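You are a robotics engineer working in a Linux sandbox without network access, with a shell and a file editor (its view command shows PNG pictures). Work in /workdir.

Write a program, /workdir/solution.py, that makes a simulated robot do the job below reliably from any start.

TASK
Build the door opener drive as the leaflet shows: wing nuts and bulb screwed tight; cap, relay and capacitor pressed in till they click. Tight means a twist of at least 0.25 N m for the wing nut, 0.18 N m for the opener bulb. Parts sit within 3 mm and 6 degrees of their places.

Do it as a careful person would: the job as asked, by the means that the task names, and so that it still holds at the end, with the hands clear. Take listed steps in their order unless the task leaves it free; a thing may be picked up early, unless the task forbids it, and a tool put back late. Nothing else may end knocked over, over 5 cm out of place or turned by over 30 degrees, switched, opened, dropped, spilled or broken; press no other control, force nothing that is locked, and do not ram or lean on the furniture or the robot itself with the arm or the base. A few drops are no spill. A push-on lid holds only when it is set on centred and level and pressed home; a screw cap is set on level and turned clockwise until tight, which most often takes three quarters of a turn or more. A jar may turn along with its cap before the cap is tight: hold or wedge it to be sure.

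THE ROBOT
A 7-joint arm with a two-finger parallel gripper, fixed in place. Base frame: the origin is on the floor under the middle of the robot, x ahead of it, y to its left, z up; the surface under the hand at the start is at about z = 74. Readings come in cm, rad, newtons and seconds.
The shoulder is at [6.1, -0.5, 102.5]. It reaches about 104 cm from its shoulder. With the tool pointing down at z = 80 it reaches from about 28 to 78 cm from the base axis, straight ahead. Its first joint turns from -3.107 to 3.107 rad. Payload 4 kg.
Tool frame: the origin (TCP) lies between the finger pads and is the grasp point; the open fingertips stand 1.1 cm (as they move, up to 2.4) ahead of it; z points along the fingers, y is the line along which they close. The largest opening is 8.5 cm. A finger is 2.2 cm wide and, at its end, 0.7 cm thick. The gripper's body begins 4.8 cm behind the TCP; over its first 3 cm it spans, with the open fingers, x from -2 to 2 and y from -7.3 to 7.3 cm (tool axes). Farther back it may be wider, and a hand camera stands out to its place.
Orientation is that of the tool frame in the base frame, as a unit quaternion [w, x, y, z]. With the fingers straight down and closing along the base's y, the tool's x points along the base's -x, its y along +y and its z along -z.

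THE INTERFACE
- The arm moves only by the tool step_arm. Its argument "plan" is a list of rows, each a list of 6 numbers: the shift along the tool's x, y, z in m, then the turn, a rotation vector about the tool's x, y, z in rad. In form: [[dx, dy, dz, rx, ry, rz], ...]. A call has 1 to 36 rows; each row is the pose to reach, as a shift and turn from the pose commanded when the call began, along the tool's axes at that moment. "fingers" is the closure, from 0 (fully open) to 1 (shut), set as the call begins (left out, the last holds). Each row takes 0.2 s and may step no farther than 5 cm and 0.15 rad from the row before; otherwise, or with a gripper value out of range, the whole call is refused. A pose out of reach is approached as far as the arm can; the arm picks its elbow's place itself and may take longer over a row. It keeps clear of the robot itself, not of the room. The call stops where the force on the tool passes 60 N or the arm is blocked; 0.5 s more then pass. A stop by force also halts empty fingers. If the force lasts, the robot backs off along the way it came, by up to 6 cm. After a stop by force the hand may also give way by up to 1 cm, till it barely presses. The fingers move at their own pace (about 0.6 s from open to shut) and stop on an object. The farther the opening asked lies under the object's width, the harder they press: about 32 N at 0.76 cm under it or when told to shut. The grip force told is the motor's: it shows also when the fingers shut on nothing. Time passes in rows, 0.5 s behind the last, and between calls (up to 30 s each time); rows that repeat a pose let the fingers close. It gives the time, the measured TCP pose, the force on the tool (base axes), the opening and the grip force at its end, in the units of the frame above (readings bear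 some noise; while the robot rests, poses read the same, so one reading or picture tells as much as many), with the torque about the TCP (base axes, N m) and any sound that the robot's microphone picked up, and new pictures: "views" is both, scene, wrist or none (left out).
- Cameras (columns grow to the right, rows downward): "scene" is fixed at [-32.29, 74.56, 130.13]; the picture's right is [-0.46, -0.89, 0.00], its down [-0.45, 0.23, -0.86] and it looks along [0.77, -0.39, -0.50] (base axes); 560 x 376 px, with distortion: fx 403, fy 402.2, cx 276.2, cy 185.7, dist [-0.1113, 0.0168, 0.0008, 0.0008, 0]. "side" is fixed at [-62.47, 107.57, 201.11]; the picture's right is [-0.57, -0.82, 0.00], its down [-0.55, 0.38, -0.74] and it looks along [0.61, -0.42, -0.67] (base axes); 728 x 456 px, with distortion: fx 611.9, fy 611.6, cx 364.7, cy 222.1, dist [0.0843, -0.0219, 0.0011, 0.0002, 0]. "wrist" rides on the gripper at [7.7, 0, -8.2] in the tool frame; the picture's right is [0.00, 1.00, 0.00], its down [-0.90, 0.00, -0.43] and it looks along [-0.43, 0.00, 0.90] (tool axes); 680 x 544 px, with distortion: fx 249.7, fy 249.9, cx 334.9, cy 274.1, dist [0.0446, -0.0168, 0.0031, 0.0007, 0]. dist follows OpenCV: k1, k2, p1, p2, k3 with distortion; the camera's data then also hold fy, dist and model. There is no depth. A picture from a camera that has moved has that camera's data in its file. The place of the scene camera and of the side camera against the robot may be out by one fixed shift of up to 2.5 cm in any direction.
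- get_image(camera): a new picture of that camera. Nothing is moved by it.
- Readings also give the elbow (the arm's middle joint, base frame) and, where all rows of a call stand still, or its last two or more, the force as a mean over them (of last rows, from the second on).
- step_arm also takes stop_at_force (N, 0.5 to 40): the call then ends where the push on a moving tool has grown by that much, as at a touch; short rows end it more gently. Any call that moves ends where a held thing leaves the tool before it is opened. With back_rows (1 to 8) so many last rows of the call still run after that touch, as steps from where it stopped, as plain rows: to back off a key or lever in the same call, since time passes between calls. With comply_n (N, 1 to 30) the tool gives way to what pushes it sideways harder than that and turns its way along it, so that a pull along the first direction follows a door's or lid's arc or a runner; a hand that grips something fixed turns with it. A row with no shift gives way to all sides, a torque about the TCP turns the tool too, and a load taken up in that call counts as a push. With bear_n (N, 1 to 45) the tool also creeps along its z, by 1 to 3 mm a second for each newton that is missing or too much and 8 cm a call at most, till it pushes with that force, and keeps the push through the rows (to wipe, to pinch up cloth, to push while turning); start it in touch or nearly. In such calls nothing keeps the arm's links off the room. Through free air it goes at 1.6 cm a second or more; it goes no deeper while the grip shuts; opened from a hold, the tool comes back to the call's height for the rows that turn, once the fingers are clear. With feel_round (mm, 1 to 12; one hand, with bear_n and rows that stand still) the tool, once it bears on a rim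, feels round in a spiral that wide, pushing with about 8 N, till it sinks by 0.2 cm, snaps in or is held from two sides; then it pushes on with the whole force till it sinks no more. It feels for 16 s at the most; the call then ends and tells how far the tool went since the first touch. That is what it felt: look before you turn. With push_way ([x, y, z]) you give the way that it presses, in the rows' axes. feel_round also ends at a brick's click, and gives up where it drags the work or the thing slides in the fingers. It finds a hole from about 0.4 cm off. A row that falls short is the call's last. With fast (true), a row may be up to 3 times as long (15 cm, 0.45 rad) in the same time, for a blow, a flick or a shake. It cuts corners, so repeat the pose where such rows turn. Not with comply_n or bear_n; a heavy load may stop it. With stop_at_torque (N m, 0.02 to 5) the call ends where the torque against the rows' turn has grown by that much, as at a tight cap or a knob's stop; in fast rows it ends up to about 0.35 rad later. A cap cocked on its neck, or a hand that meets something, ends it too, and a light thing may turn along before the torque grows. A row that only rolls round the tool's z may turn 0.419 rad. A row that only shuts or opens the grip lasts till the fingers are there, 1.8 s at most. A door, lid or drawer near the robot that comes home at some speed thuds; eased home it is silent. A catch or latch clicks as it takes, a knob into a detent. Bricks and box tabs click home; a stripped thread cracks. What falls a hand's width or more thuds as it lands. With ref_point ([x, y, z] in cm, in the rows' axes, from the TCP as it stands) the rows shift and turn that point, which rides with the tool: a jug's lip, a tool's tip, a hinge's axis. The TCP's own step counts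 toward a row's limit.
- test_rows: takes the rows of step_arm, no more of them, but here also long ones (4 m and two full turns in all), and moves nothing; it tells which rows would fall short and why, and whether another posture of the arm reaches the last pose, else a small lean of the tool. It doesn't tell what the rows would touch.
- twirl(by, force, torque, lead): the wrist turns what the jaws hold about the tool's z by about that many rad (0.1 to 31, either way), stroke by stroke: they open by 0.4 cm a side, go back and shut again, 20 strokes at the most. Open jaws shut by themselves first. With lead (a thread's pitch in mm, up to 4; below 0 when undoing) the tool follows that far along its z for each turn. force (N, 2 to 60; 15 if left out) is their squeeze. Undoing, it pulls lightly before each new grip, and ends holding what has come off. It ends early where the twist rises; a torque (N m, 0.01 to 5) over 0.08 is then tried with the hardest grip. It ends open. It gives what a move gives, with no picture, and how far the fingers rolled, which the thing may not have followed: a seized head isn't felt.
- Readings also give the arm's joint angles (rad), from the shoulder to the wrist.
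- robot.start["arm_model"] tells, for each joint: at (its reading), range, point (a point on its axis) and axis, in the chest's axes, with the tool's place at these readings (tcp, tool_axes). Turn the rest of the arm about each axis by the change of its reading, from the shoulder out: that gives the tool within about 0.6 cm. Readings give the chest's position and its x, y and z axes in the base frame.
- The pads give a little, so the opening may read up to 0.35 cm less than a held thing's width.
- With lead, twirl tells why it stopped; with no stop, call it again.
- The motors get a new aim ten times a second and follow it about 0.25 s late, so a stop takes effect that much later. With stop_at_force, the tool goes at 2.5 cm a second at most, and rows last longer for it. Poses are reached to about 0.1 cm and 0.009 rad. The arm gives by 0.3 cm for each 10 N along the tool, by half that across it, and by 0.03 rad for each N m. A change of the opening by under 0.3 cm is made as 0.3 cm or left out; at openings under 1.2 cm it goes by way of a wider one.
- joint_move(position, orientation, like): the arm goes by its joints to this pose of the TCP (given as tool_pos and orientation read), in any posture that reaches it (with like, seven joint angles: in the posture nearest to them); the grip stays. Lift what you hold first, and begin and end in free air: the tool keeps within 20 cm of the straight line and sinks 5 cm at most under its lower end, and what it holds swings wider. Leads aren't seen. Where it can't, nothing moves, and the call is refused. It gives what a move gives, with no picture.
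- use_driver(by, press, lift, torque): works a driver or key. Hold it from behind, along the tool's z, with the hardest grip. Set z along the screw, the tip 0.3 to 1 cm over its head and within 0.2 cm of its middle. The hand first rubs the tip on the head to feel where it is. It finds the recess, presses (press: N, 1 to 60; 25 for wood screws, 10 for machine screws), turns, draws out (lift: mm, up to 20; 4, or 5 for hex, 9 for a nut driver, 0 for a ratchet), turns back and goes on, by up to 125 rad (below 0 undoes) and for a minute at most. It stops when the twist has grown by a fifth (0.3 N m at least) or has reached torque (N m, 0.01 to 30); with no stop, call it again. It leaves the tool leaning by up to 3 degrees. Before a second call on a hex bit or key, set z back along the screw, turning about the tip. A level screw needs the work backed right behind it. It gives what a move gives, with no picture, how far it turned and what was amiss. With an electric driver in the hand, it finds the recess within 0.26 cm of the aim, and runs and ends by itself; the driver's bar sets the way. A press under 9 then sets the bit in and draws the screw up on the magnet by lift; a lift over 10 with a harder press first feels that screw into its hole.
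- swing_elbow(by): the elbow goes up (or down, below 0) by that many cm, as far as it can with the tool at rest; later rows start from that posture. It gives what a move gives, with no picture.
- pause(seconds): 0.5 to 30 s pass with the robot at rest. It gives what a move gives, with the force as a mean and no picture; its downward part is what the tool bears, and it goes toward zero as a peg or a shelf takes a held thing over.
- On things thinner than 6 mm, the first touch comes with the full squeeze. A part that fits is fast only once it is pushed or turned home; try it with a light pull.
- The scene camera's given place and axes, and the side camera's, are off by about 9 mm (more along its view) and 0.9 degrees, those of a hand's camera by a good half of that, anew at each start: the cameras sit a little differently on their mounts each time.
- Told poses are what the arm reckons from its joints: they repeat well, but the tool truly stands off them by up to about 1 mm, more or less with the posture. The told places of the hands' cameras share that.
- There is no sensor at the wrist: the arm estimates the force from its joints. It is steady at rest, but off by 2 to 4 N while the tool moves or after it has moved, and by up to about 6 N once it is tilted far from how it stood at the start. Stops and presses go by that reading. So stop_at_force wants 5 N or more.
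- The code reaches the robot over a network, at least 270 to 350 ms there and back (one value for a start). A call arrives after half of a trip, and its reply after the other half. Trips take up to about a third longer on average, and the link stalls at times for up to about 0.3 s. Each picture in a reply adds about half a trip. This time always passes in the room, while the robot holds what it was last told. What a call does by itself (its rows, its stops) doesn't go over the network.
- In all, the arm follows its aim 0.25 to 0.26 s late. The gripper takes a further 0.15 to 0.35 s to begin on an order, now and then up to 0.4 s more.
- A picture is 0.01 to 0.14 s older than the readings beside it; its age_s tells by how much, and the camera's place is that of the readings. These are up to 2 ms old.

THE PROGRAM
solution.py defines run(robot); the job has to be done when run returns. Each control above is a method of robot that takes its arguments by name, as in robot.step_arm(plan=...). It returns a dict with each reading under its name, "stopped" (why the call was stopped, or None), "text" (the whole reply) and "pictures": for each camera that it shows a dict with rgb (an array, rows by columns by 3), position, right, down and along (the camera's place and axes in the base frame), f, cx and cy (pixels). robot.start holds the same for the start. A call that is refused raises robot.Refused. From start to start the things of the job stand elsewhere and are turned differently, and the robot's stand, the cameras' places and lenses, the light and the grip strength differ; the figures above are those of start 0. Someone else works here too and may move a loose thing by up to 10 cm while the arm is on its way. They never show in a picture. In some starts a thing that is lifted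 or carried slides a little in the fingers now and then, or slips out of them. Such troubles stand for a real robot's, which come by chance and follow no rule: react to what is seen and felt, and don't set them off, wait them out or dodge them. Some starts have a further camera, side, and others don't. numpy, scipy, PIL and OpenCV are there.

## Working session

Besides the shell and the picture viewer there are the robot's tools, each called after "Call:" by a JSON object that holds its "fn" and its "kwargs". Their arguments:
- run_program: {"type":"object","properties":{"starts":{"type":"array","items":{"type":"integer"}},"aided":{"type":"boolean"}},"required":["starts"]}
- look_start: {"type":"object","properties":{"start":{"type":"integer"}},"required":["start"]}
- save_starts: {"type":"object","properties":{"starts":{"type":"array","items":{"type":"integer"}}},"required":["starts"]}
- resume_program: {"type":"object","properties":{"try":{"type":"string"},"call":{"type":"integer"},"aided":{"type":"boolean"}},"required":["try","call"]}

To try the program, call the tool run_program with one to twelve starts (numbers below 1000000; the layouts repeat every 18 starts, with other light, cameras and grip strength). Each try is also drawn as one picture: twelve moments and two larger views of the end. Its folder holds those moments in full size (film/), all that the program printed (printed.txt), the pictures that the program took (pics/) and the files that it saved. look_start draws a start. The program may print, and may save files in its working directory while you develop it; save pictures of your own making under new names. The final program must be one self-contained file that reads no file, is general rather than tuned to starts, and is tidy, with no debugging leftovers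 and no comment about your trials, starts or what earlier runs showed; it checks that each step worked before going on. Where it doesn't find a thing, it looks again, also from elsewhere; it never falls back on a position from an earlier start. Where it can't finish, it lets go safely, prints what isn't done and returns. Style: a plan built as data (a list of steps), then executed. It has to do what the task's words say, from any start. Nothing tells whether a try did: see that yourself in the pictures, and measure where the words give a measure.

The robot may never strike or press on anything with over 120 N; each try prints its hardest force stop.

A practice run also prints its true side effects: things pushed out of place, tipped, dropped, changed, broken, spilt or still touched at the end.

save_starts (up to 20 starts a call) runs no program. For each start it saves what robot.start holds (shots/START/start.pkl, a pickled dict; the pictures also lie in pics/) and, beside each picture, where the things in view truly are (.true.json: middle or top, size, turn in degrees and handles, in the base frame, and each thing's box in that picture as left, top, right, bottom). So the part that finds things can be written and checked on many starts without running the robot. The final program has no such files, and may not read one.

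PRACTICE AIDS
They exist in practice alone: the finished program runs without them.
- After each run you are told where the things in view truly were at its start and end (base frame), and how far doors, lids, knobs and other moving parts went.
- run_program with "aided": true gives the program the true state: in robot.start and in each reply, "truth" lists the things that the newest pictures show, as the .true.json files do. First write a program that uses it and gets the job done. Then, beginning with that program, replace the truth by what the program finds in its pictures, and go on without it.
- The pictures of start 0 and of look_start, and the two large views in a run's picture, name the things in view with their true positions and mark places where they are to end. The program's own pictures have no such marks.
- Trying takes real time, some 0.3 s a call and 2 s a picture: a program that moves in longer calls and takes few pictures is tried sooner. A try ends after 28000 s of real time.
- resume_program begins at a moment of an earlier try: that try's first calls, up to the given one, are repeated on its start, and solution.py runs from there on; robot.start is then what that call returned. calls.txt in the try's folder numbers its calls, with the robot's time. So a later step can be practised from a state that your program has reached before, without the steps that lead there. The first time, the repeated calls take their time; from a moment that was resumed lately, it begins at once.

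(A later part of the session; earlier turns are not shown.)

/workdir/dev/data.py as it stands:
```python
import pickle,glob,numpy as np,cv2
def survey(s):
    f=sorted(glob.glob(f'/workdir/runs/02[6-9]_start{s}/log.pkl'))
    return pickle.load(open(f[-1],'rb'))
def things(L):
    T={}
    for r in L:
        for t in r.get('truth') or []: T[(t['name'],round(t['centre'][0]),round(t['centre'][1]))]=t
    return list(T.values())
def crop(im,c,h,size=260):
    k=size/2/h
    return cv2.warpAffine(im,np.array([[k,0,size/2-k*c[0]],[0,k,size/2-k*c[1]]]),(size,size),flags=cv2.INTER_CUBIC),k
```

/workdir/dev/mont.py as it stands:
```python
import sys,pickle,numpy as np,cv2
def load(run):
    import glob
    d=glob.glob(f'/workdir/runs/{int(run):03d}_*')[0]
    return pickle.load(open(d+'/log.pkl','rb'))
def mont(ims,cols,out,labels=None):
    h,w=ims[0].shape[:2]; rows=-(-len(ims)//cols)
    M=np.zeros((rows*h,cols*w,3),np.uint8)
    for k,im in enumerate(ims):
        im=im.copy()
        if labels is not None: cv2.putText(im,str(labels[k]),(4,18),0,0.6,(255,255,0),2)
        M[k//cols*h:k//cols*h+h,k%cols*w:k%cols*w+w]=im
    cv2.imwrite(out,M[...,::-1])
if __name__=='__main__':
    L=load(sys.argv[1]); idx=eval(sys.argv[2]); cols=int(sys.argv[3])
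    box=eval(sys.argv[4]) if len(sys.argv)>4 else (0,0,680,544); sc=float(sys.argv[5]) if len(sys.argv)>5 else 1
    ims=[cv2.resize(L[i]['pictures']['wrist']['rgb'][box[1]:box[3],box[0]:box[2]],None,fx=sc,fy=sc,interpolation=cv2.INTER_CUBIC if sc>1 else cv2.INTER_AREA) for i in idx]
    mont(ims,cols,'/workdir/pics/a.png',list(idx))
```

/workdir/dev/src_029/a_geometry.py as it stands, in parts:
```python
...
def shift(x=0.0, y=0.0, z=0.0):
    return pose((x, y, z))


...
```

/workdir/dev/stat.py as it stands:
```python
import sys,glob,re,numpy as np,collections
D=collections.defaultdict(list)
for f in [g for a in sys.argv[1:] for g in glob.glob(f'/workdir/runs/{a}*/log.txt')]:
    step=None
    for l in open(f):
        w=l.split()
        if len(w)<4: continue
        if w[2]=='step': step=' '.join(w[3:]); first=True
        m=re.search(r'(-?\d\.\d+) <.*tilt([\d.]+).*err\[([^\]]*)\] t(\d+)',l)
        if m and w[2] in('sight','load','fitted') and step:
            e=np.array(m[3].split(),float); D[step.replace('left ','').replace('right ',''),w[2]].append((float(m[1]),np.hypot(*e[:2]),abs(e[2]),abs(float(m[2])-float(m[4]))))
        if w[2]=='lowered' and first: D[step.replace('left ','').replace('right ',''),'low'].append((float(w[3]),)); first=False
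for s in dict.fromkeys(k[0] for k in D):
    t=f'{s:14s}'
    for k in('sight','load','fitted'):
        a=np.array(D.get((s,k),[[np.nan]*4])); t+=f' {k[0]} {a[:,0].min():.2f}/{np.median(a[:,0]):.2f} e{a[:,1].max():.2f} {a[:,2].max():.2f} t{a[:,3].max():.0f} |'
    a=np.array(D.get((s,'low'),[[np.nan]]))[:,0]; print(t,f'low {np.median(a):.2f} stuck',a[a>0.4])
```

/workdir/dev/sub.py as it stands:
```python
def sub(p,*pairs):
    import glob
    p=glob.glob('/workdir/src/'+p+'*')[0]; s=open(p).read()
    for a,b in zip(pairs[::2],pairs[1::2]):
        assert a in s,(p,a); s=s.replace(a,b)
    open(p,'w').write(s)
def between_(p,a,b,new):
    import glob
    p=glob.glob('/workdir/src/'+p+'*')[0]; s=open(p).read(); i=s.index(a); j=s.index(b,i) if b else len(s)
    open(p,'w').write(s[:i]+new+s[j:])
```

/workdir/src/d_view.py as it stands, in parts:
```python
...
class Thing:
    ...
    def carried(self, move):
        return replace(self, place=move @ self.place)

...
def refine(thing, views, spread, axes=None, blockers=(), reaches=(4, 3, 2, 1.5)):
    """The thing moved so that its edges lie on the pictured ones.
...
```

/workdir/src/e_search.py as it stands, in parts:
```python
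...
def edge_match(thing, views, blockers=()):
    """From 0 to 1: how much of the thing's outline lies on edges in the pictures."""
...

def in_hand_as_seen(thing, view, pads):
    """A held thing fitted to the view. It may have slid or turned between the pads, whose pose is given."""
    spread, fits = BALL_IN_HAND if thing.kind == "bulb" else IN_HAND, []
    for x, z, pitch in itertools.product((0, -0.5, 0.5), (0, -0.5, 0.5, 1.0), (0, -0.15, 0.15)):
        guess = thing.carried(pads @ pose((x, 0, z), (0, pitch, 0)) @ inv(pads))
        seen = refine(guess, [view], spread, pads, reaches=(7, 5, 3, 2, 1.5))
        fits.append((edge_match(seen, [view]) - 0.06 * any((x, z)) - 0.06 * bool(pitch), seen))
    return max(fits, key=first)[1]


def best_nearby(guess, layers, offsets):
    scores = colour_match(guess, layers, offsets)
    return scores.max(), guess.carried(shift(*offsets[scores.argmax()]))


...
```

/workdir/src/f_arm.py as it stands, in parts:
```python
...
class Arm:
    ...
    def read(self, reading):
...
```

```bash
cd /workdir; cat src/l_builder.py; cat dev/env.py; cat dev/brief.sh; ls dev runs /tmp/*.py
```

```text
# ---------------------------------------------------------------------------------------- building

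TOUCH = 8  # N; a rise in force that tells of contact
STUCK = 0.4  # how far short of its seat a part has to stop to count as stuck
TIGHT_TWIST = 0.62  # N m; well over what is asked, since the joints' friction is felt too
PRYING_TWIST = 0.3  # enough where the part is seen to pry the shut jaws apart, which takes more than that
ATTEMPTS = 9


class Builder:
    """Carries out the steps of the plan."""

    def __init__(self, robot):
        self.arm = Arm(robot)
        self.bench = Bench(self.arm)
        self.grip = None  # by which the load is held
        self.last_seen = None  # where the part in work was last known to be
        self.taken = None  # that part as it lay before it was last picked up
        self.shunned = []  # grasps that have failed in this step

    # Getting a part into the fingers.

    def seat(self, step, obstacles):
        return Site(step.kind, self.bench.seat(step), obstacles,
                    step.lean + 40 * obstacles.leeway, step.entry - step.set_down + 2.5, step.screwed)

    def plan(self, part, step, fussy, near=None):
        """The next carry for a part; the hand may brush against other things where there is no other way."""
        for leeway in (0.0, 0.25, 0.5):
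            obstacles = self.bench.obstacles(part, leeway)
            source = Site(part.kind, part.place, obstacles, near=near, shunned=self.shunned)
            carry = plan_transfer(part, source, self.seat(step, obstacles), self.bench.table, fussy)
            if carry:
                return carry
        raise Setback(f"there is no way to grasp the {part.kind}")

    def close_on(self, stance, grip):
        """Goes to a thing from the waiting pose and grips it."""
        arm = self.arm
        arm.line(stance.tool, 0.5, stop_at_force=TOUCH + 2)
        if distance(arm.tool, stance.tool) > 0.35:
            raise Setback("the fingers met something on their way")
        arm.jaws(0)
        note("width", arm.opening, grip.width, distance(arm.tool, stance.tool))
        if abs(arm.opening - grip.width) > 0.35:
            raise Setback(f"the fingers closed to {arm.opening:.2f} cm instead of {grip.width:.2f} cm")
        self.grip = grip

    def hover(self, stance):
        self.arm.jaws(stance.opening)
        self.shunned.append(stance.tool)
        self.bench.travel(hover_over(stance.tool), stance.joints)
        self.shunned.pop()

    def take(self, part, step, fussy):
        """Picks a part up; returns the carry that the grasp was chosen for."""
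        arm, bench = self.arm, self.bench
        self.last_seen = part.middle
        if tilt_of(part.place) > 1:
            part = bench.sight(part, bench.look_at(part.middle, part.middle + 24 * UP))
        carry = self.plan(part, step, fussy)
        for _ in range(3):
            self.hover(carry.pick)
            part = bench.sight(part, bench.look())
            carry = self.plan(part, step, fussy, arm.joints)
            if abs(carry.pick.joints - arm.joints).max() < 0.7 and distance(hover_over(carry.pick.tool), arm.tool) < 3:
                break
        note("carry", carry)
        self.hover(carry.pick)
        self.shunned.append(carry.pick.tool)
        self.close_on(carry.pick, carry.grip)
        self.shunned.pop()
        bench.loose.remove(part)
        bench.load, self.taken = Thing(part.kind, inv(arm.tool) @ carry.pick.place), part
        arm.line(within_reach(shift(z=6) @ arm.tool, 72), 1.2)
        self.check_hold()
        return carry

    def check_hold(self):
        if self.arm.opening < max(self.grip.width - 0.6, 0.2):
            raise Setback(f"the {self.bench.load.kind} has slipped out of the fingers")

    def let_go(self, opening, way_out):
        """Opens the fingers and draws the hand away; returns the thing as it was left."""
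        thing, self.bench.load = self.bench.held()[0], None
        self.last_seen = thing.middle
        self.arm.jaws(opening)
        self.arm.line(way_out, 1.2)
        return thing

    def put_down(self, stance):
        """Sets the load down on the table; returns it."""
        self.bench.travel(within_reach(shift(z=4) @ stance.tool, 72), stance.joints)
        self.check_hold()
        self.arm.line(stance.tool, 0.25, stop_at_force=TOUCH)
        thing = self.let_go(stance.opening, hover_over(self.arm.tool))
        self.bench.loose.append(Thing(thing.kind, shift(z=-LET_FALL) @ stance.place))
        return self.bench.loose[-1]

    def set_aside(self):
        """Puts the load down wherever there is room for it."""
        bench, obstacles = self.bench, self.bench.obstacles()
        for place in itertools.chain(*resting_places(bench.held()[0], bench.table, obstacles)):
            site = Site(bench.load.kind, shift(z=LET_FALL) @ place, obstacles, 62)
            stance = site.stance(self.grip, inv(bench.load.place))
            if stance:
                return self.put_down(stance)
        raise Setback(f"there is no place to put the {bench.load.kind} down")

    def fetch(self, step):
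        """Gets the step's part into the fingers the way that it is fitted, if need be by way of the table."""
        parts = [thing for thing in self.bench.loose if thing.kind == step.kind]
        part = min(parts, key=lambda thing: norm(thing.middle - SHOULDER), default=None)
        part = part or self.bench.find_again(step.kind, self.last_seen)
        for carries in range(5):
            carry = self.take(part, step, fussy=not carries)
            if carry.to_seat:
                return
            part = self.put_down(carry.put)
        raise Setback(f"the {step.kind} cannot be brought into the right grasp")

    # Setting it in.

    def aim(self, step):
        """Brings the load over its seat and measures both; returns the hand's stance at the seat."""
        bench = self.bench
        for _ in range(3):
            stances = (self.seat(step, bench.obstacles(leeway=leeway)).stance(self.grip, inv(bench.load.place))
                       for leeway in (0.05, 0.25, 0.5))
            stance = next(filter(None, stances), None)
            if not stance:
                self.set_aside()
                raise Setback(f"the {step.kind} cannot be set in as it was held")
            above = shift(z=step.entry - step.set_down + 1.8) @ stance.tool
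            bench.travel(above, stance.joints)
            self.check_hold()
            view = bench.look()
            if not bench.sight_load(view):
                self.set_aside()
                raise Setback(f"the {step.kind} is not where it should be in the fingers")
            bench.sight_chassis(view)
            place = spun_like(bench.seat(step), stance.place, step.folds)
            stance = replace(stance, place=place, tool=place @ inv(bench.load.place))
            if norm((stance.tool - above)[:2, 3]) < 0.5:
                break
        return stance

    def lower(self, tool, height, force=TOUCH):
        """Goes down under a pose till it meets something or is just past a height; returns how far short it is."""
        self.arm.line(shift(z=height - 0.3 - tool[2, 3]) @ tool, 0.2, stop_at_force=force)
        note("lowered", self.arm.tool[2, 3] - height, self.arm.stopped, self.arm.reading["contact_force"], self.arm.clicked)
        return self.arm.tool[2, 3] - height

    def set_in(self, step):
        """Lowers the load into its seat, feeling for the way where it gets stuck; returns the opening to let go with."""
        arm = self.arm
        stance = self.aim(step)
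        depth, height = step.entry - step.set_down, stance.tool[2, 3]
        above = shift(z=depth + 0.6) @ stance.tool
        arm.line(above, 0.7)
        arm.clicked = False
        short = self.lower(above, height)
        for twist in (0, 0.2, -0.2, 0.45) if step.kind in KEYED else (0, 0):
            if short > STUCK and twist:
                axis = stance.place @ about_z(twist) @ inv(stance.place)
                anew = shift(z=short - depth) @ axis @ above
                arm.line(anew, 0.4)
                short = self.lower(anew, height)
            if short > STUCK:
                arm.rows([arm.tool] * 4, bear_n=10, feel_round=4, push_way=(-arm.tool[2, :3]).tolist())
                note("felt", arm.tool[2, 3] - height, (arm.tool - above)[:2, 3], arm.stopped)
                if norm((arm.tool - above)[:2, 3]) > 0.8:
                    break
                short = self.lower(arm.tool, height)
        if short > STUCK:
            arm.line(shift(z=above[2, 3] + 1.2 - arm.tool[2, 3]) @ arm.tool, 0.7)
            raise Setback(f"the {step.kind} does not go into its seat")
        return stance.opening

    def leave(self, step, opening, height):
        """Lets go of a part that stands at a height in its seat, rises, and checks it by sight."""
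        bench = self.bench
        thing = self.let_go(opening, shift(z=HOVER) @ self.arm.tool)
        bench.fitted[step] = Thing(step.kind, spun_like(shift(*step.spot, height), inv(bench.chassis.place) @ thing.place))
        bench.sight_fitted(step)

    # Fastening it.

    def stand_over(self, step, grip, grasp):
        """Brings the upright hand over a part in its seat; returns the stance at it."""
        bench = self.bench
        place = bench.chassis.place @ bench.fitted[step].place
        site = Site(step.kind, place, bench.obstacles(step, 0.1), 3, HOVER, grip.sides == 24, self.arm.joints)
        stance = site.stance(grip, grasp)
        if not stance:
            raise Setback(f"there is no room for the hand at the {step.name}")
        self.arm.jaws(stance.opening if grip.width else 0)
        bench.travel(shift(z=4) @ stance.tool, stance.joints)
        return stance

    def press(self, step):
        """Pushes a part in with the shut fingertips till it clicks."""
        top = SHAPES[step.kind].box[0, 1, 2]
        stance = self.stand_over(step, Grip(0, top, 0), shift(z=top + fingertip(0)) @ about_y(pi))
        self.arm.line(shift(z=1.5) @ stance.tool, 1)
        self.lower(stance.tool, stance.tool[2, 3] - 1.0, 32)
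        self.arm.line(shift(z=HOVER) @ stance.tool, 1.2)
        self.arm.jaws(4)
        self.bench.sight_fitted(step)
        if not self.arm.clicked:
            raise Setback(f"the {step.name} has not clicked")

    def regrip(self, step):
        """Grips a part in its seat from straight above."""
        grip = KINDS[step.kind].grips[0]
        stance = self.stand_over(step, grip, shift(z=grip.height - grip.depth + fingertip(grip.width)) @ about_y(pi))
        self.close_on(stance, grip)
        self.bench.load = Thing(step.kind, inv(self.arm.tool) @ stance.place)

    def twist(self):
        """The torque that the hand feels against turning clockwise."""
        return self.arm.reading["torque"][2]

    def screw(self, step):
        """Turns the part in the fingers clockwise, half a turn at a time, till it is tight."""
        arm, thread, idle = self.arm, step.fastening, []
        for _ in range(thread.most_strokes):
            if arm.joints[6] < -1.5:
                arm.jaws(thread.opening)
                arm.roll(-pi)
                arm.jaws(0)
                self.check_hold()
            angle, width = min(pi, arm.joints[6] + 2.85), arm.opening
            idle.append(self.twist())
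            stopped = arm.roll(angle, thread.pitch * angle / 2 / pi, stop_at_torque=0.45)
            note("stroke", angle, idle[-1], self.twist(), arm.stopped, arm.opening, arm.reading["contact_force"], arm.tool[2, 3])
            for _ in range(16 * bool(stopped)):
                arm.roll(0.03)
                note("snug", self.twist() - np.median(idle), arm.opening)
                twist, pried = self.twist() - np.median(idle), arm.opening - width > 0.12
                if twist > (PRYING_TWIST if pried else TIGHT_TWIST):
                    return
        raise Setback(f"the {step.name} does not get tight")

    def fit(self, step):
        """Takes the step's part from where it is now to where it is to end up."""
        arm, bench = self.arm, self.bench
        if step not in bench.fitted:
            if not bench.load:
                self.fetch(step)
            opening = self.set_in(step)
            if isinstance(step.fastening, Press) and not arm.clicked:
                self.lower(arm.tool, arm.tool[2, 3] - 0.8, step.fastening.held)
            if not step.screwed:
                self.leave(step, opening, step.home)
            elif tilt_of(arm.tool) < pi - 0.1:
                self.leave(step, opening, step.set_down)
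        if step.screwed:
            if not bench.load:
                self.regrip(step)
            self.screw(step)
            self.leave(step, step.fastening.opening, step.home)
        elif step.fastening and not arm.clicked:
            self.press(step)

    def recover(self):
        """Frees the hand after a setback; a part that is still in the fingers stays there."""
        arm, bench = self.arm, self.bench
        if bench.load:
            self.last_seen = bench.held()[0].middle
            with suppress(Setback):
                arm.jaws(0)
                return self.check_hold()
            if bench.load.kind == "shaft" and norm((self.last_seen - self.taken.middle)[:2]) < 2:
                bench.loose.append(self.taken)
        bench.load = None
        arm.jaws(max(arm.opening + 1.2, 3))
        if bench.obstacles().slack(arm.tool, arm.opening) < 2:
            arm.line(hover_over(arm.tool), 1.2)

    def carry_out(self, step):
        """Does one step of the plan, trying again after a setback."""
        self.shunned.clear()
        for attempt in range(ATTEMPTS):
            try:
                return self.fit(step)
            except Setback as setback:
                print(f"{step.name}: {setback}")
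                note("setback", attempt)
                self.recover()
        raise Setback(f"the {step.name} could not be fitted")

    def withdraw(self):
        """Puts down what the hand may still hold, and takes the hand up clear of everything."""
        if self.bench.load:
            with suppress(Setback):
                self.set_aside()
        self.arm.line(within_reach(shift(z=max(TABLE_HEIGHT + 28 - self.arm.tool[2, 3], 0)) @ self.arm.tool), 2)


def run(robot):
    builder, steps_left = Builder(robot), list(PLAN)
    try:
        builder.bench.survey()
        while steps_left:
            note("step", steps_left[0].name)
            builder.carry_out(steps_left[0])
            print(f"{steps_left.pop(0).name}: done")
    except Setback as setback:
        print(f"Stopped, since {setback}. Not done: {', '.join(step.name for step in steps_left)}.")
    builder.withdraw()
import sys,glob,time,pickle
sys.path.insert(0,'/workdir/dev')
from data import *
from mont import mont,load
note=lambda *a:0
for f in sorted(glob.glob('/workdir/src/*.py')): exec(compile(open(f).read(),f,'exec'))
np.set_printoptions(precision=3,suppress=True,linewidth=170)
def tool_of(r):
    w,x,y,z=r['orientation']; return pose(r['tool_pos'],Rotation.from_quat([x,y,z,w]).as_rotvec())
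def mkview(r,mount=np.eye(4)):
    v=View(r['pictures']['wrist'],mount,Thing(hand_outline(round(min(r['width'],8.5),1)),tool_of(r))); v.rgb=r['pictures']['wrist']['rgb']; v.reading=r
    return v
def draw(v,things,size=300,margin=1.3,blockers=(),focus=None,dots=True):
    things=things if isinstance(things,(list,tuple)) else [things]
    f=things[0]; uv=v.project(moved(f.place,f.shape.vertices) if focus is None else focus); c=(uv.max(0)+uv.min(0))/2; h=(uv.max(0)-uv.min(0)).max()/2*margin+3
    im,k=crop(np.clip(v.image,0,255).astype(np.uint8) if not hasattr(v,'rgb') else v.rgb,c,h,size)
    im=np.clip(255*(im/255.)**0.75,0,255).astype(np.uint8)
    for t in things if dots else []:
        for q in (v.project(v.outline(t,blockers)[0])-c)*k+size/2: cv2.circle(im,tuple(np.round(q*16).astype(int).tolist()),20,(0,255,0) if t.kind!='board' else (255,0,255),-1,cv2.LINE_AA,4)
    return im
def show(ims,cols,labels=None): mont(ims,cols,'/workdir/pics/a.png',labels)
STARTS=[s for s in range(18) if glob.glob(f'/workdir/runs/02[6-9]_start{s}/log.pkl')]
def true_chassis(s):
    T=things(survey(s)); c=[t for t in T if 'chassis' in t['name']]
    if c: return pose((*c[0]['centre'][:2],74),(0,0,radians(c[0]['yaw'])))
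SIFT=pickle.load(open('/workdir/dev/sift.pkl','rb'))
def ref_mount(s): return pose(SIFT[s][:3],SIFT[s][3:6])
def ortho(V,T,x,y,z,res=0.02,weight=None):
    X,Y=np.meshgrid(np.arange(x[0],x[1],res),np.arange(y[1],y[0],-res)); P=moved(T,np.dstack([X,Y,0*X+z]))
    return [View.sample(v.rgb.astype(np.float32),v.project(P)) for v in V]
def grid(im,x,y,res=0.02,step=1):
    im=np.clip(im,0,255).astype(np.uint8).copy()
    for a in np.arange(np.ceil(x[0]/step)*step,x[1],step):
        u=int(round((a-x[0])/res)); im[::4,min(u,im.shape[1]-1)]=(0,255,0); cv2.putText(im,f'{a:g}',(u+2,im.shape[0]-4),0,0.4,(0,255,255),1)
    for a in np.arange(np.ceil(y[0]/step)*step,y[1],step):
        u=int(round((y[1]-a)/res)); im[min(u,im.shape[0]-1),::4]=(0,255,0); cv2.putText(im,f'{a:g}',(2,u-2),0,0.4,(0,255,255),1)
    return im
def fit_params(kind,build,p0,cases,spread=(1,1,0.02,0.002,0.002,0.2),reaches=(3,2.5,2,1.5,1.5),prior=0.3,blockers=None):
    """cases: list of [thing, views]; p0: dict. fits shape params and each case's pose"""
    names=list(p0); p=np.array([p0[n] for n in names],float); pi0=p.copy(); spread=np.array(spread,float)
    mk=lambda p:build(type('P',(),dict(zip(names,p))))
    for reach in reaches:
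        S=SHAPES[kind]=mk(p); J=[]
        for i in range(len(p)):
            for h in (1e-5,-1e-5):
                q=p.copy(); q[i]+=h; e=mk(q).edges[0]
                if e.shape==S.edges[0].shape and abs(e-S.edges[0]).max()<1e-2: break
            J.append((e-S.edges[0])/h)
        J=np.array(J); H=np.eye(len(p))/prior**2; g=-(p-pi0)/prior**2; res=[]
        for case in cases:
            bl=case[2] if len(case)>2 else ()
            case[0]=refine(case[0],case[1],spread,reaches=(reach,),blockers=bl); t=case[0]; A=[];B=[];O=[];W=[]
            for v in case[1]:
                pts,pulls,o,w=edge_equations(v,t,bl,reach)
                if not len(pts): continue
                A.append(np.einsum('pnk,nk->np',J[:,v.drawn],pulls@t.place[:3,:3])); B.append(twist_columns(shift(*t.middle),pts,pulls)*spread); O.append(o); W.append(w/(1+(o/(reach/2))**2)/0.36)
            A,B,O,W=map(np.concatenate,(A,B,O,W)); res.append(np.average(abs(O),weights=W))
            Hb=np.linalg.inv(B.T*W@B+np.eye(6)); AB=A.T*W@B
            H+=A.T*W@A-AB@Hb@AB.T; g+=A.T*W@O-AB@Hb@(B.T*W@O)
        p=p+np.linalg.solve(H,g)
    SHAPES[kind]=mk(p); print(kind,'res',np.mean(res).round(3),', '.join(f'{n}={x:.2f}' for n,x in zip(names,p)))
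    return dict(zip(names,p))
CAL=pickle.load(open('/workdir/dev/cal.pkl','rb'))
def setup(s):
    L=survey(s); return L,Thing('chassis',CAL[s][0]),[mkview(r,CAL[s][1]) for r in L[1:]]
KIND={'flanged bearing':'bearing','drive shaft':'shaft','nylon gear':'gear','shaft spacer':'spacer','bearing bridge':'bridge','chain sprocket':'sprocket','control board':'board','wing nut':'nut','shaft cap':'cap','motor capacitor':'capacitor','motor relay':'relay','opener bulb':'bulb'}
def upright_cases(kind,starts,n=3,extra=True):
    out=[]
    for s in starts:
        L,ch,V=setup(s)
        if s==5 and extra: V=V+[mkview(r,CAL[5][1]) for r in load(4)[17:]]
        for t in things(L):
            if KIND.get(t['name'])==kind:
                th=Thing(kind,pose((*t['centre'][:2],ch.place[2,3]+{'shaft':0.5,'bridge':0.9}.get(kind,0)),(0,0,radians(t['yaw']))))
                W=[v for v in V if v.sees(moved(th.place,th.shape.vertices[::5])).all()]; W.sort(key=lambda v:norm(v.eye-th.middle))
                out.append([th,W[:n]])
    return out
def tint(V,ch):
    P=moved(ch.place,[(x,y,0) for x in np.arange(-48,48,2.) for y in np.arange(-20,22,2.) if abs(x)>19 or abs(y)>12])
    for v in V:
        Q=P[v.sees(P)]; v.colours-=np.median(v.sample(v.colours,v.project(Q)[None])[0],axis=0)
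def run_data(run):
    d=glob.glob(f'/workdir/runs/{run}')[0]; L=pickle.load(open(d+'/log.pkl','rb')); E=pickle.load(open(d+'/events.pkl','rb'))
    for r in L:
        for p in r.get('pictures',{}).values():
            if isinstance(p['rgb'],bytes): p['rgb']=cv2.imdecode(np.frombuffer(p['rgb'],np.uint8),1)
    return L,E
def bench_at(L,e):
    B=Bench.__new__(Bench); th=lambda t:t and Thing(*t); B.arm=Arm.__new__(Arm); B.arm.clicked=False; B.arm.read(L[e['pic']])
    B.mount=e['mount']; B.table=th(e['table']); B.chassis=th(e['chassis']); B.loose=[th(t) for t in e['loose']]; B.fitted={PLAN[k]:th(v) for k,v in e['fitted'].items()}; B.load=th(e['load'])
    v=mkview(L[e['pic']],B.mount); B.balance(v); return B,v,[Thing(*t) for t in e['things']]
#!/bin/bash
# compact view of a run's log
grep -v -e " snug" -e " stroke" -e " sighted" -e ": done" -e " find " /workdir/runs/$1/log.txt | sed 's/\[ */[/g; s/  */ /g; s/^ //' | cut -c1-${2:-170}
/tmp/a.py
/tmp/b.py
/tmp/b2.py
/tmp/c.py
/tmp/e.py
/tmp/f.py
/tmp/f2.py
/tmp/o.py
/tmp/p.py
/tmp/q.py
/tmp/r.py
/tmp/s.py
/tmp/t.py
/tmp/v.py

dev:
brief.sh
cal.pkl
collect.py
data.py
env.py
fit0.py
found.pkl
lib0.py
live.py
m4.pkl
mont.py
pr.py
rec.py
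sift.pkl
slides.py
snug.py
src_029
stat.py
sub.py
t1.py
t10.py
t2.py
t3.py
t4.py
t5.py
t6.py
t7.py
t8.py
t9.py
truth.py
vis0.py
ws.py

runs:
002_start8
003_start8
004_start5
005_start5
006_start5
007_start5
008_start5
009_start5
010_start5
011_start5
012_start5
013_start5
014_start5
015_start5
016_start5
017_start5
018_start5
019_start5
020_start5
021_start5
022_start5
023_start5
025_start1
026_start0
026_start1
026_start2
026_start3
026_start4
026_start5
026_start6
026_start7
026_start8
027_start10
027_start11
027_start12
027_start13
027_start14
027_start15
027_start16
027_start17
027_start9
028_start5
029_start0
029_start1
029_start2
030_start2
030_start3
030_start4
030_start6
030_start7
030_start8
031_start10
031_start11
031_start12
031_start13
031_start14
031_start9
032_start15
032_start16
032_start17
032_start20
032_start21
032_start22
032_start24
032_start26
```

```bash
cd /workdir; python dev/stat.py 032 2>&1 | tail -40; cat /tmp/t.py | head -50; ls -la /tmp/*.py
```

```text
lower bearing  s 0.84/0.86 e0.10 0.03 t0 | l 0.54/0.60 e0.17 0.09 t2 | f 0.70/0.73 e0.10 0.10 t0 | low 0.11 stuck []
shaft          s 0.59/0.75 e0.18 0.06 t0 | l 0.45/0.52 e0.16 0.17 t0 | f 0.40/0.51 e0.19 0.06 t0 | low 0.02 stuck []
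gear           s 0.83/0.85 e0.16 0.03 t0 | l 0.27/0.39 e0.14 0.14 t1 | f 0.47/0.55 e0.15 0.16 t1 | low -0.26 stuck [7.24 7.12]
spacer         s 0.78/0.80 e0.20 0.03 t0 | l 0.34/0.53 e0.21 0.25 t2 | f 0.34/0.44 e0.18 0.16 t0 | low -0.01 stuck []
bridge         s 0.83/0.86 e0.19 0.09 t1 | l 0.51/0.62 e0.15 0.14 t1 | f 0.70/0.73 e0.15 0.14 t1 | low -0.04 stuck []
wing nut       s 0.70/0.83 e0.16 0.03 t0 | l 0.42/0.52 e0.16 0.12 t2 | f 0.34/0.55 e0.17 0.12 t1 | low 0.03 stuck []
upper bearing  s 0.85/0.87 e0.12 0.03 t0 | l 0.59/0.60 e0.13 0.06 t2 | f 0.65/0.68 e0.18 0.04 t1 | low 0.11 stuck []
sprocket       s 0.57/0.68 e0.14 0.02 t0 | l 0.35/0.42 e0.17 0.15 t2 | f 0.41/0.47 e0.17 0.12 t1 | low 0.11 stuck []
cap            s 0.78/0.81 e0.10 0.02 t0 | l 0.25/0.62 e0.35 4.52 t2 | f 0.34/0.40 e8.39 10.84 t88 | low 0.09 stuck [0.46 0.82]
board          s 0.78/0.90 e0.36 0.38 t13 | l 0.77/0.78 e0.14 0.07 t1 | f 0.66/0.74 e0.23 0.03 t1 | low 0.00 stuck []
bulb           s 0.86/0.90 e0.20 0.06 t0 | l 0.46/0.57 e0.17 0.07 t1 | f 0.68/0.75 e0.14 0.06 t1 | low -0.01 stuck []
capacitor      s 0.66/0.71 e0.23 0.01 t0 | l 0.53/0.60 e0.14 0.07 t2 | f 0.75/0.78 e0.18 0.09 t2 | low 0.04 stuck []
relay          s 0.85/0.89 e0.19 0.03 t0 | l 0.52/0.62 e0.28 0.21 t2 | f 0.71/0.75 e0.19 0.10 t2 | low 0.10 stuck []
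exec(open('/workdir/dev/env.py').read())
F=np.array([[1/3,1/3,1/3],[1,0,-1],[-.5,1,-.5]])
from collections import defaultdict
D=defaultdict(list)
for s in STARTS:
    L,ch,V=setup(s); C=ch.place
    X,Y=np.meshgrid(np.arange(-50,50,1.5),np.arange(-20,13,1.5)); m=(abs(X)>18)|(abs(Y)>11); P=moved(C,np.c_[X[m],Y[m],0*X[m]])
    tabs=[]
    for v in V:
        v.log=np.log(v.image+8)@F.T.astype(np.float32); p=P[v.sees(P)]; c=View.sample(v.log,v.project(p)); w=1/norm(p-v.eye,axis=1)**3
        v.tab=np.array([np.quantile(c[:,k],0.5,weights=w,method='inverted_cdf') for k in range(3)]); tabs.append(v.tab); v.tc=c[np.random.choice(len(c),300,p=w/w.sum())]
    tint=np.median(tabs,0)
    if s<6: print(s,tint.round(2),np.std(tabs,0).round(2))
    for v in V: v.base=np.array([v.tab[0],tint[1],tint[2]]); D['table'].append(v.tc-v.base)
    th=[ch,Thing('jig',C@shift(32.05,8.5)),Thing('stand',C@shift(-25,10.5))]
    for t in things(L):
        k=KIND.get(t['name'])
        if k in ('bearing','gear','spacer','bridge','nut','sprocket','cap','relay','shaft'):
            th.append(refine(Thing(k,pose((*t['centre'][:2],C[2,3]+{'shaft':0.5,'bridge':0.9}.get(k,0)),(0,0,radians(t['yaw'])))),V,(0.2,0.2,0,0,0,0),reaches=(2,)))
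        if 'leaflet' in t['name']: th.append(Thing('leaflet',pose((*t['centre'][:2],74),(0,0,radians(t['yaw'])))@shift(0,-9.65)))
        if k in ('board','bulb','capacitor'):
            for v in V:
                c=np.array(t['centre'])+[0,0,0.5]; 
                if v.sees(c[None])[0] and norm(c-v.eye)<45:
                    q=v.project(c+np.random.uniform(-1.2,1.2,(60,3))*[1,1,0]); z=View.sample(v.log,q)-v.base
                    if k=='board': D['green'].append(z[z[:,2]>0.25])
                    if k=='capacitor': D['yellow'].append(z[z[:,1]>0.2]); D['cap steel'].append(z[z[:,1]<-0.3])
                    if k=='bulb': D['bulb'].append(z[z[:,0]>0.3])
    for t in th:
        for v in V:
            if norm(t.middle-v.eye)>48: continue
            p,a,m=v.surface(t)
            if not len(p): continue
            idx=cv2.BFMatcher().match(p.astype(np.float32),moved(t.place,t.shape.points).astype(np.float32)) if len(p)<700 else None
            nz=np.array([(t.shape.normals@t.place[2,:3])[i.trainIdx] for i in idx]) if idx else np.ones(len(p))
            k=np.random.choice(len(p),60,p=a/a.sum()); z=View.sample(v.log,v.project(p[k]))-v.base
            for name in set(m[k]):
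                for up in (0,1):
                    D[f'{t.kind} {name} {"up" if up else "side"}'].append(z[(m[k]==name)&((nz[k]>0.5)==up)])
for k in sorted(D):
    z=np.vstack(D[k])
    if len(z)>300 and 'chassis' not in k: q=np.quantile(z,[0.05,0.5,0.95],axis=0); print(f'{k:22s}',len(z),'  '.join(f'{a:.2f} [{b:.2f}] {c:.2f}' for a,b,c in q.T))
pickle.dump({k:np.vstack(v) for k,v in D.items()},open('/tmp/col.pkl','wb'))
-rw-r--r-- 1 agent agent 1772 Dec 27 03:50 /tmp/a.py
-rw-r--r-- 1 agent agent 1921 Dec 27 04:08 /tmp/b.py
-rw-r--r-- 1 agent agent 1254 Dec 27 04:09 /tmp/b2.py
-rw-r--r-- 1 agent agent 1172 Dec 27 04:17 /tmp/c.py
-rw-r--r-- 1 agent agent 6941 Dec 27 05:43 /tmp/e.py
-rw-r--r-- 1 agent agent 1124 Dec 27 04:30 /tmp/f.py
-rw-r--r-- 1 agent agent 1222 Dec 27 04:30 /tmp/f2.py
-rw-r--r-- 1 agent agent  699 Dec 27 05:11 /tmp/o.py
-rw-r--r-- 1 agent agent 1484 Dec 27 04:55 /tmp/p.py
-rw-r--r-- 1 agent agent  978 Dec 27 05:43 /tmp/q.py
-rw-r--r-- 1 agent agent  839 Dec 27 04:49 /tmp/r.py
-rw-r--r-- 1 agent agent 1984 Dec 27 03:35 /tmp/s.py
-rw-r--r-- 1 agent agent 2849 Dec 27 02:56 /tmp/t.py
-rw-r--r-- 1 agent agent  601 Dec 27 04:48 /tmp/v.py
```

```bash
cd /workdir; cat dev/slides.py; python dev/slides.py 03 2>&1 | tail -40; grep -h "setback\|PRINT" runs/03[012]*/log.txt | grep -v ": done" | grep PRINT | cut -c1-150
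```

```text
import sys,glob,re,numpy as np
for f in [g for a in sys.argv[1:] for g in sorted(glob.glob(f'/workdir/runs/{a}*/log.txt'))]:
    for l in open(f):
        w=l.split()
        if len(w)>3 and w[2]=='step': step=w[-1]
        m=re.search(r'load ([\d.]+) <.*tilt([\d.]+).*err\[([^\]]*)\] t(\d+).*(pic\d+) \[([^\]]*)\] \[([^\]]*)\]',l)
        if m:
            e,d,r=(np.array(m[k].split(),float) for k in (3,6,7))
            if abs(d).max()>0.27 or abs(r).max()>2.8 or abs(e).max()>0.25 or abs(float(m[2])-float(m[4]))>2.5: print(f.split('/')[3],step,m[5],m[1],'err',e,'tilt',m[2],m[4],'corr',d,r)
030_start7 nut pic31 0.53 err [ 0.03  0.09 -0.27] tilt 0.3 0 corr [ 0.11 -0.02  0.02] [ 0.1  0.2 -0.8]
030_start7 bulb pic56 0.51 err [-0.13  0.09  0.03] tilt 7.9 0 corr [-0.01 -0.02 -0.02] [-1.4  7.8 -1.7]
030_start8 bulb pic50 0.49 err [-0.04  0.09  0.15] tilt 6.6 0 corr [-0.07  0.01  0.06] [0.4 6.3 1.5]
031_start10 bulb pic53 0.52 err [0.05 0.16 0.11] tilt 7.0 0 corr [-0.04  0.06  0.21] [1.9 6.6 4.3]
031_start11 bridge pic27 0.65 err [-0.08 -0.07 -0.06] tilt 1.3 2 corr [-0.01  0.06  0.46] [-0.   1.2  0.1]
031_start11 bulb pic64 0.51 err [-0.04  0.07  0.05] tilt 6.3 0 corr [-0.04  0.07  0.23] [1.8 6.4 2.8]
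031_start11 relay pic74 0.57 err [-0.08 -0.1  -0.08] tilt 3.1 2 corr [-0.17  0.03  0.23] [ 0.1 -3.2  0.1]
031_start12 bridge pic28 0.59 err [ 0.14  0.01 -0.1 ] tilt 1.2 1 corr [0.08 0.07 0.28] [ 0.1 -1.4  0. ]
031_start12 sprocket pic57 0.39 err [0.11 0.12 0.35] tilt 1.7 0 corr [ 0.15 -0.   -0.02] [-0.  -1.7 -0.3]
031_start13 board pic49 0.84 err [-0.06 -0.06  0.01] tilt 4.1 4 corr [ 0.01 -0.04  0.11] [-0.1 -4.  -0.1]
031_start9 bulb pic55 0.51 err [0.02 0.2  0.04] tilt 5.6 0 corr [0.05 0.01 0.14] [-0.4  5.4  1. ]
032_start15 bulb pic53 0.46 err [ 0.08 -0.15  0.03] tilt 2.7 3 corr [0.01 0.04 0.1 ] [ 2.9 -1.2 -1.1]
032_start17 bridge pic29 0.51 err [-0.15  0.03 -0.04] tilt 1.3 2 corr [-0.    0.12  0.41] [-0.2 -1.4  0.1]
032_start21 bridge pic27 0.60 err [-0.06  0.08 -0.  ] tilt 1.4 2 corr [0.02 0.   0.48] [0.  1.4 0.4]
032_start21 board pic48 0.78 err [-0.06 -0.    0.01] tilt 2.1 2 corr [0.02 0.   0.31] [ 0.3 -2.2  0.1]
032_start22 board pic52 0.81 err [-0.08 -0.12 -0.07] tilt 3.1 3 corr [ 0.01 -0.01  0.24] [ 0.3 -3.1 -0.2]
032_start24 cap pic45 0.25 err [ 0.27  0.23 -4.52] tilt 0.1 2 corr [-0.06  0.   -0.01] [ 0.1 -0.1  0. ]
  56    153 PRINT shaft: the part has slipped out of the fingers
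  65    169 PRINT shaft: the shaft is no longer where it was
 112    274 PRINT shaft: the shaft cannot be found
 160    385 PRINT shaft: the shaft cannot be found
 208    496 PRINT shaft: the shaft cannot be found
 256    608 PRINT shaft: the shaft cannot be found
 265    629 PRINT shaft: the shaft is no longer where it was
 313    735 PRINT shaft: the shaft cannot be found
 362    848 PRINT shaft: the shaft cannot be found
 363    851 PRINT Stopped, since the shaft could not be fitted. Not done: shaft, gear, spacer, bridge, left wing nut, right wing nut, upper bearing, s
  70    178 PRINT shaft: there is no way to grasp the shaft
  73    185 PRINT shaft: there is no way to grasp the shaft
  76    192 PRINT shaft: there is no way to grasp the shaft
  79    198 PRINT shaft: there is no way to grasp the shaft
  82    204 PRINT shaft: there is no way to grasp the shaft
  87    217 PRINT shaft: the shaft is no longer where it was
  99    245 PRINT shaft: the shaft is no longer where it was
 125    301 PRINT shaft: the shaft is no longer where it was
 132    314 PRINT shaft: the shaft is no longer where it was
 133    316 PRINT Stopped, since the shaft could not be fitted. Not done: shaft, gear, spacer, bridge, left wing nut, right wing nut, upper bearing, s
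  70    197 PRINT shaft: the shaft is no longer where it was
  78    217 PRINT shaft: the shaft is no longer where it was
  86    232 PRINT shaft: the shaft is no longer where it was
  94    248 PRINT shaft: the shaft is no longer where it was
 101    262 PRINT shaft: the shaft is no longer where it was
 108    276 PRINT shaft: the shaft is no longer where it was
 116    290 PRINT shaft: the shaft is no longer where it was
 123    304 PRINT shaft: the shaft is no longer where it was
 131    318 PRINT shaft: the shaft is no longer where it was
 132    319 PRINT Stopped, since the shaft could not be fitted. Not done: shaft, gear, spacer, bridge, left wing nut, right wing nut, upper bearing, s
 149    375 PRINT left wing nut: the fingers closed to 0.00 cm instead of 0.39 cm
 155    392 PRINT left wing nut: the nut is no longer where it was
 278    662 PRINT right wing nut: the nut cannot be found
 326    773 PRINT right wing nut: the nut cannot be found
 374    884 PRINT right wing nut: the nut cannot be found
 422    995 PRINT right wing nut: the nut cannot be found
 470   1105 PRINT right wing nut: the nut cannot be found
 518   1216 PRINT right wing nut: the nut cannot be found
 566   1326 PRINT right wing nut: the nut cannot be found
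 614   1437 PRINT right wing nut: the nut cannot be found
 662   1547 PRINT right wing nut: the nut cannot be found
 663   1550 PRINT Stopped, since the right wing nut could not be fitted. Not done: right wing nut, upper bearing, sprocket, cap, board, bulb, capacito
 262    606 PRINT sprocket: the fingers closed to 0.00 cm instead of 2.40 cm
 268    617 PRINT sprocket: the sprocket is no longer where it was
 415   1007 PRINT capacitor: the capacitor is no longer where it was
 462   1112 PRINT capacitor: the capacitor cannot be found
 511   1224 PRINT capacitor: the capacitor cannot be found
 540   1286 PRINT capacitor: the capacitor is no longer where it was
 588   1394 PRINT capacitor: the capacitor cannot be found
 637   1506 PRINT capacitor: the capacitor cannot be found
 686   1618 PRINT capacitor: the capacitor cannot be found
 735   1730 PRINT capacitor: the capacitor cannot be found
 784   1843 PRINT capacitor: the capacitor cannot be found
 785   1845 PRINT Stopped, since the capacitor could not be fitted. Not done: capacitor, relay.
 132    363 PRINT left wing nut: the fingers closed to 0.00 cm instead of 0.39 cm
 138    381 PRINT left wing nut: the nut is no longer where it was
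  49    151 PRINT lower bearing: the part has slipped out of the fingers
 153    410 PRINT left wing nut: the part has slipped out of the fingers
 369    914 PRINT cap: the part has slipped out of the fingers
 242    590 PRINT right wing nut: the part has slipped out of the fingers
 294    707 PRINT right wing nut: the nut cannot be found
 345    822 PRINT right wing nut: the nut cannot be found
 396    939 PRINT right wing nut: the nut cannot be found
 447   1057 PRINT right wing nut: the nut cannot be found
 498   1174 PRINT right wing nut: the nut cannot be found
 548   1289 PRINT right wing nut: the nut cannot be found
 599   1406 PRINT right wing nut: the nut cannot be found
 649   1520 PRINT right wing nut: the nut cannot be found
 650   1523 PRINT Stopped, since the right wing nut could not be fitted. Not done: right wing nut, upper bearing, sprocket, cap, board, bulb, capacito
 289    738 PRINT board: the fingers closed to 2.60 cm instead of 6.97 cm
 259    644 PRINT sprocket: the part has slipped out of the fingers
 320    816 PRINT cap: the cap has not clicked
 328    830 PRINT cap: the cap has not clicked
 336    845 PRINT cap: the cap has not clicked
 344    859 PRINT cap: the cap has not clicked
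 352    873 PRINT cap: the cap has not clicked
 360    887 PRINT cap: the cap has not clicked
 368    901 PRINT cap: the cap has not clicked
 376    916 PRINT cap: the cap has not clicked
 384    930 PRINT cap: the cap has not clicked
 385    932 PRINT Stopped, since the cap could not be fitted. Not done: cap, board, bulb, capacitor, relay.
```

```bash
cd /workdir; cat /tmp/q.py; cat /tmp/v.py; cat /tmp/o.py; nproc; free -g | head -2
```

```text
exec(open('/workdir/dev/env.py').read())
import collections
rng=np.random.default_rng(0); D=collections.defaultdict(list)
for d in sorted(glob.glob('/workdir/runs/032_start*'))[int(sys.argv[1])::2]:
    L,E=run_data(d.split('/')[-1])
    for e in E:
        if e['tag']=='load':
            B,v,T=bench_at(L,e); t=T[0]; pads=B.arm.tool@shift(z=fingertip(B.arm.opening)-0.5)
            if not is_there(t,v): continue
            foot=lambda a:norm((a.place-t.place)[:2,3]); ang=lambda a:np.degrees(np.arccos(min(a.place[:3,2]@t.place[:3,2],1)))
            a=in_hand_as_seen(B.held()[0],v,pads)
            g=t.carried(pads@pose((rng.uniform(-.6,.6),0,rng.uniform(0,1)),(0,rng.uniform(-.15,.15),0))@inv(pads)); b=in_hand_as_seen(g,v,pads)
            D[t.kind].append((foot(a),ang(a),foot(b),ang(b)))
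for k,a in D.items(): a=np.array(a); print(f'{k:10s} same: {a[:,0].max():.2f} {a[:,1].max():.1f}  slid: foot',np.sort(a[:,2])[-4:].round(2),'ang',np.sort(a[:,3])[-4:].round(0))
exec(open('/workdir/dev/env.py').read())
ims=[];lab=[]; size=int(sys.argv[1]); margin=float(sys.argv[2]); cols=int(sys.argv[3])
for arg in sys.argv[4:]:
    run,pics=arg.split(':'); L,E=run_data(run)
    for p in map(int,pics.split(',')):
        es=[e for e in E if e['pic']==p and e['things'] and e['tag'] in('sight','load','fitted','find')]
        if not es: ims.append(cv2.resize(L[p]['pictures']['wrist']['rgb'][:,68:612],(size,size),interpolation=cv2.INTER_AREA)); lab.append(p); continue
        B,v,T=bench_at(L,es[-1]); ims.append(draw(v,T[0],size,margin)); lab.append(p)
show(ims,cols,lab)
exec(open('/workdir/dev/env.py').read())
size=int(sys.argv[1]); cols=int(sys.argv[2]); ims=[]; lab=[]
for arg in sys.argv[3:]:
    run,pics=arg.split(':'); L,E=run_data(run)
    for p in map(int,pics.split(',')):
        e=([e for e in E if e['pic']>=p and e['tag']=='step'] or E[-1:])[0]; e=dict(e,pic=p); B,v,_=bench_at(L,e)
        im=np.clip(255*(v.rgb/255.)**0.8,0,255).astype(np.uint8)
        for t in [B.table]+B.things():
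            if t.shape.edges:
                for q in v.project(v.outline(t)[0]): cv2.circle(im,tuple(np.round(q).astype(int).tolist()),1,(0,255,0),-1)
        ims.append(cv2.resize(im,(size,size*4//5),interpolation=cv2.INTER_AREA)); lab.append(p)
show(ims,cols,lab)
2
               total        used        free      shared  buff/cache   available
Mem:               3           0           3           0           0           3
```

```bash
cd /workdir; cat > /tmp/e.py <<'EOF'
exec(open('/workdir/dev/sub.py').read())
between_('e_','def in_hand_as_seen','def best_nearby','''def in_hand_as_seen(thing, view, pads):
    """A held thing fitted to the view. It may have slid down between the pads, whose pose is given."""
    spread, fits = BALL_IN_HAND if thing.kind == "bulb" else IN_HAND, []
    for slide in (0, 0.5, 1.0):
        seen = refine(thing.carried(shift(z=-slide)), [view], spread, pads, reaches=(7, 5, 3, 2, 1.5))
        fits.append((edge_match(seen, [view]) - 0.1 * bool(slide), seen))
    return max(fits, key=first)[1]


''')
EOF
python /tmp/e.py; sed -i 's/g=t.carried(pads@pose((rng.uniform(-.6,.6),0,rng.uniform(0,1)),(0,rng.uniform(-.15,.15),0))@inv(pads))/g=t.carried(shift(z=rng.uniform(0.3,1))@pads@pose((0,0,0),(0,rng.uniform(-.05,.05),0))@inv(pads))/' /tmp/q.py; (python /tmp/q.py 0 > /tmp/q0.txt & python /tmp/q.py 1 > /tmp/q1.txt; wait); cat /tmp/q0.txt /tmp/q1.txt
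```

```text
bearing    same: 0.01 0.1  slid: foot [0.05 0.05 0.05 0.06] ang [0. 0. 0. 0.]
shaft      same: 0.01 0.1  slid: foot [0.07 0.13 0.18 0.76] ang [0. 0. 1. 6.]
gear       same: 0.01 0.2  slid: foot [0.05 0.22 0.25 0.37] ang [0. 1. 1. 3.]
spacer     same: 0.01 0.4  slid: foot [0.02 0.04 0.07 0.13] ang [0. 0. 1. 2.]
bridge     same: 0.02 1.1  slid: foot [0.   0.   0.01 0.03] ang [0. 0. 1. 1.]
nut        same: 0.01 0.3  slid: foot [0.04 0.04 0.09 0.2 ] ang [2. 2. 3. 4.]
sprocket   same: 0.01 0.1  slid: foot [0.2  0.22 0.28 0.28] ang [0. 1. 1. 1.]
cap        same: 0.01 0.1  slid: foot [0.04 0.19 0.23] ang [0. 0. 1.]
board      same: 0.00 0.0  slid: foot [0.01 0.01 0.01] ang [0. 0. 0.]
bulb       same: 0.00 0.1  slid: foot [0.   0.01 0.01] ang [0. 0. 0.]
capacitor  same: 0.00 0.0  slid: foot [0.01 0.02 0.05] ang [0. 0. 0.]
relay      same: 0.02 0.3  slid: foot [0.02 0.02 0.07] ang [0. 0. 3.]
bearing    same: 0.01 0.1  slid: foot [0.05 0.05 0.06 0.07] ang [0. 0. 1. 1.]
shaft      same: 0.01 0.1  slid: foot [0.01 0.19 0.23 0.36] ang [0. 1. 1. 4.]
gear       same: 0.01 0.2  slid: foot [0.06 0.19 0.3  0.45] ang [0. 0. 1. 3.]
spacer     same: 0.01 0.1  slid: foot [0.02 0.08 0.09 0.11] ang [0. 0. 1. 2.]
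bridge     same: 0.01 0.1  slid: foot [0.   0.02 0.04 0.06] ang [0. 0. 0. 1.]
nut        same: 0.00 0.4  slid: foot [0.03 0.05 0.21 0.28] ang [3. 3. 3. 4.]
sprocket   same: 0.02 0.1  slid: foot [0.05 0.06 0.18 0.37] ang [0. 1. 1. 2.]
cap        same: 0.01 0.1  slid: foot [0.02 0.02 0.07 0.17] ang [0. 0. 1. 1.]
board      same: 0.01 0.1  slid: foot [0.01 0.01 0.02 0.03] ang [0. 0. 0. 0.]
bulb       same: 0.01 0.1  slid: foot [0.   0.01 0.01 0.02] ang [0. 0. 0. 0.]
capacitor  same: 0.01 0.2  slid: foot [0.01 0.02 0.02 0.05] ang [0. 0. 0. 1.]
relay      same: 0.01 0.1  slid: foot [0.01 0.04 0.08 0.08] ang [0. 0. 2. 3.]
```

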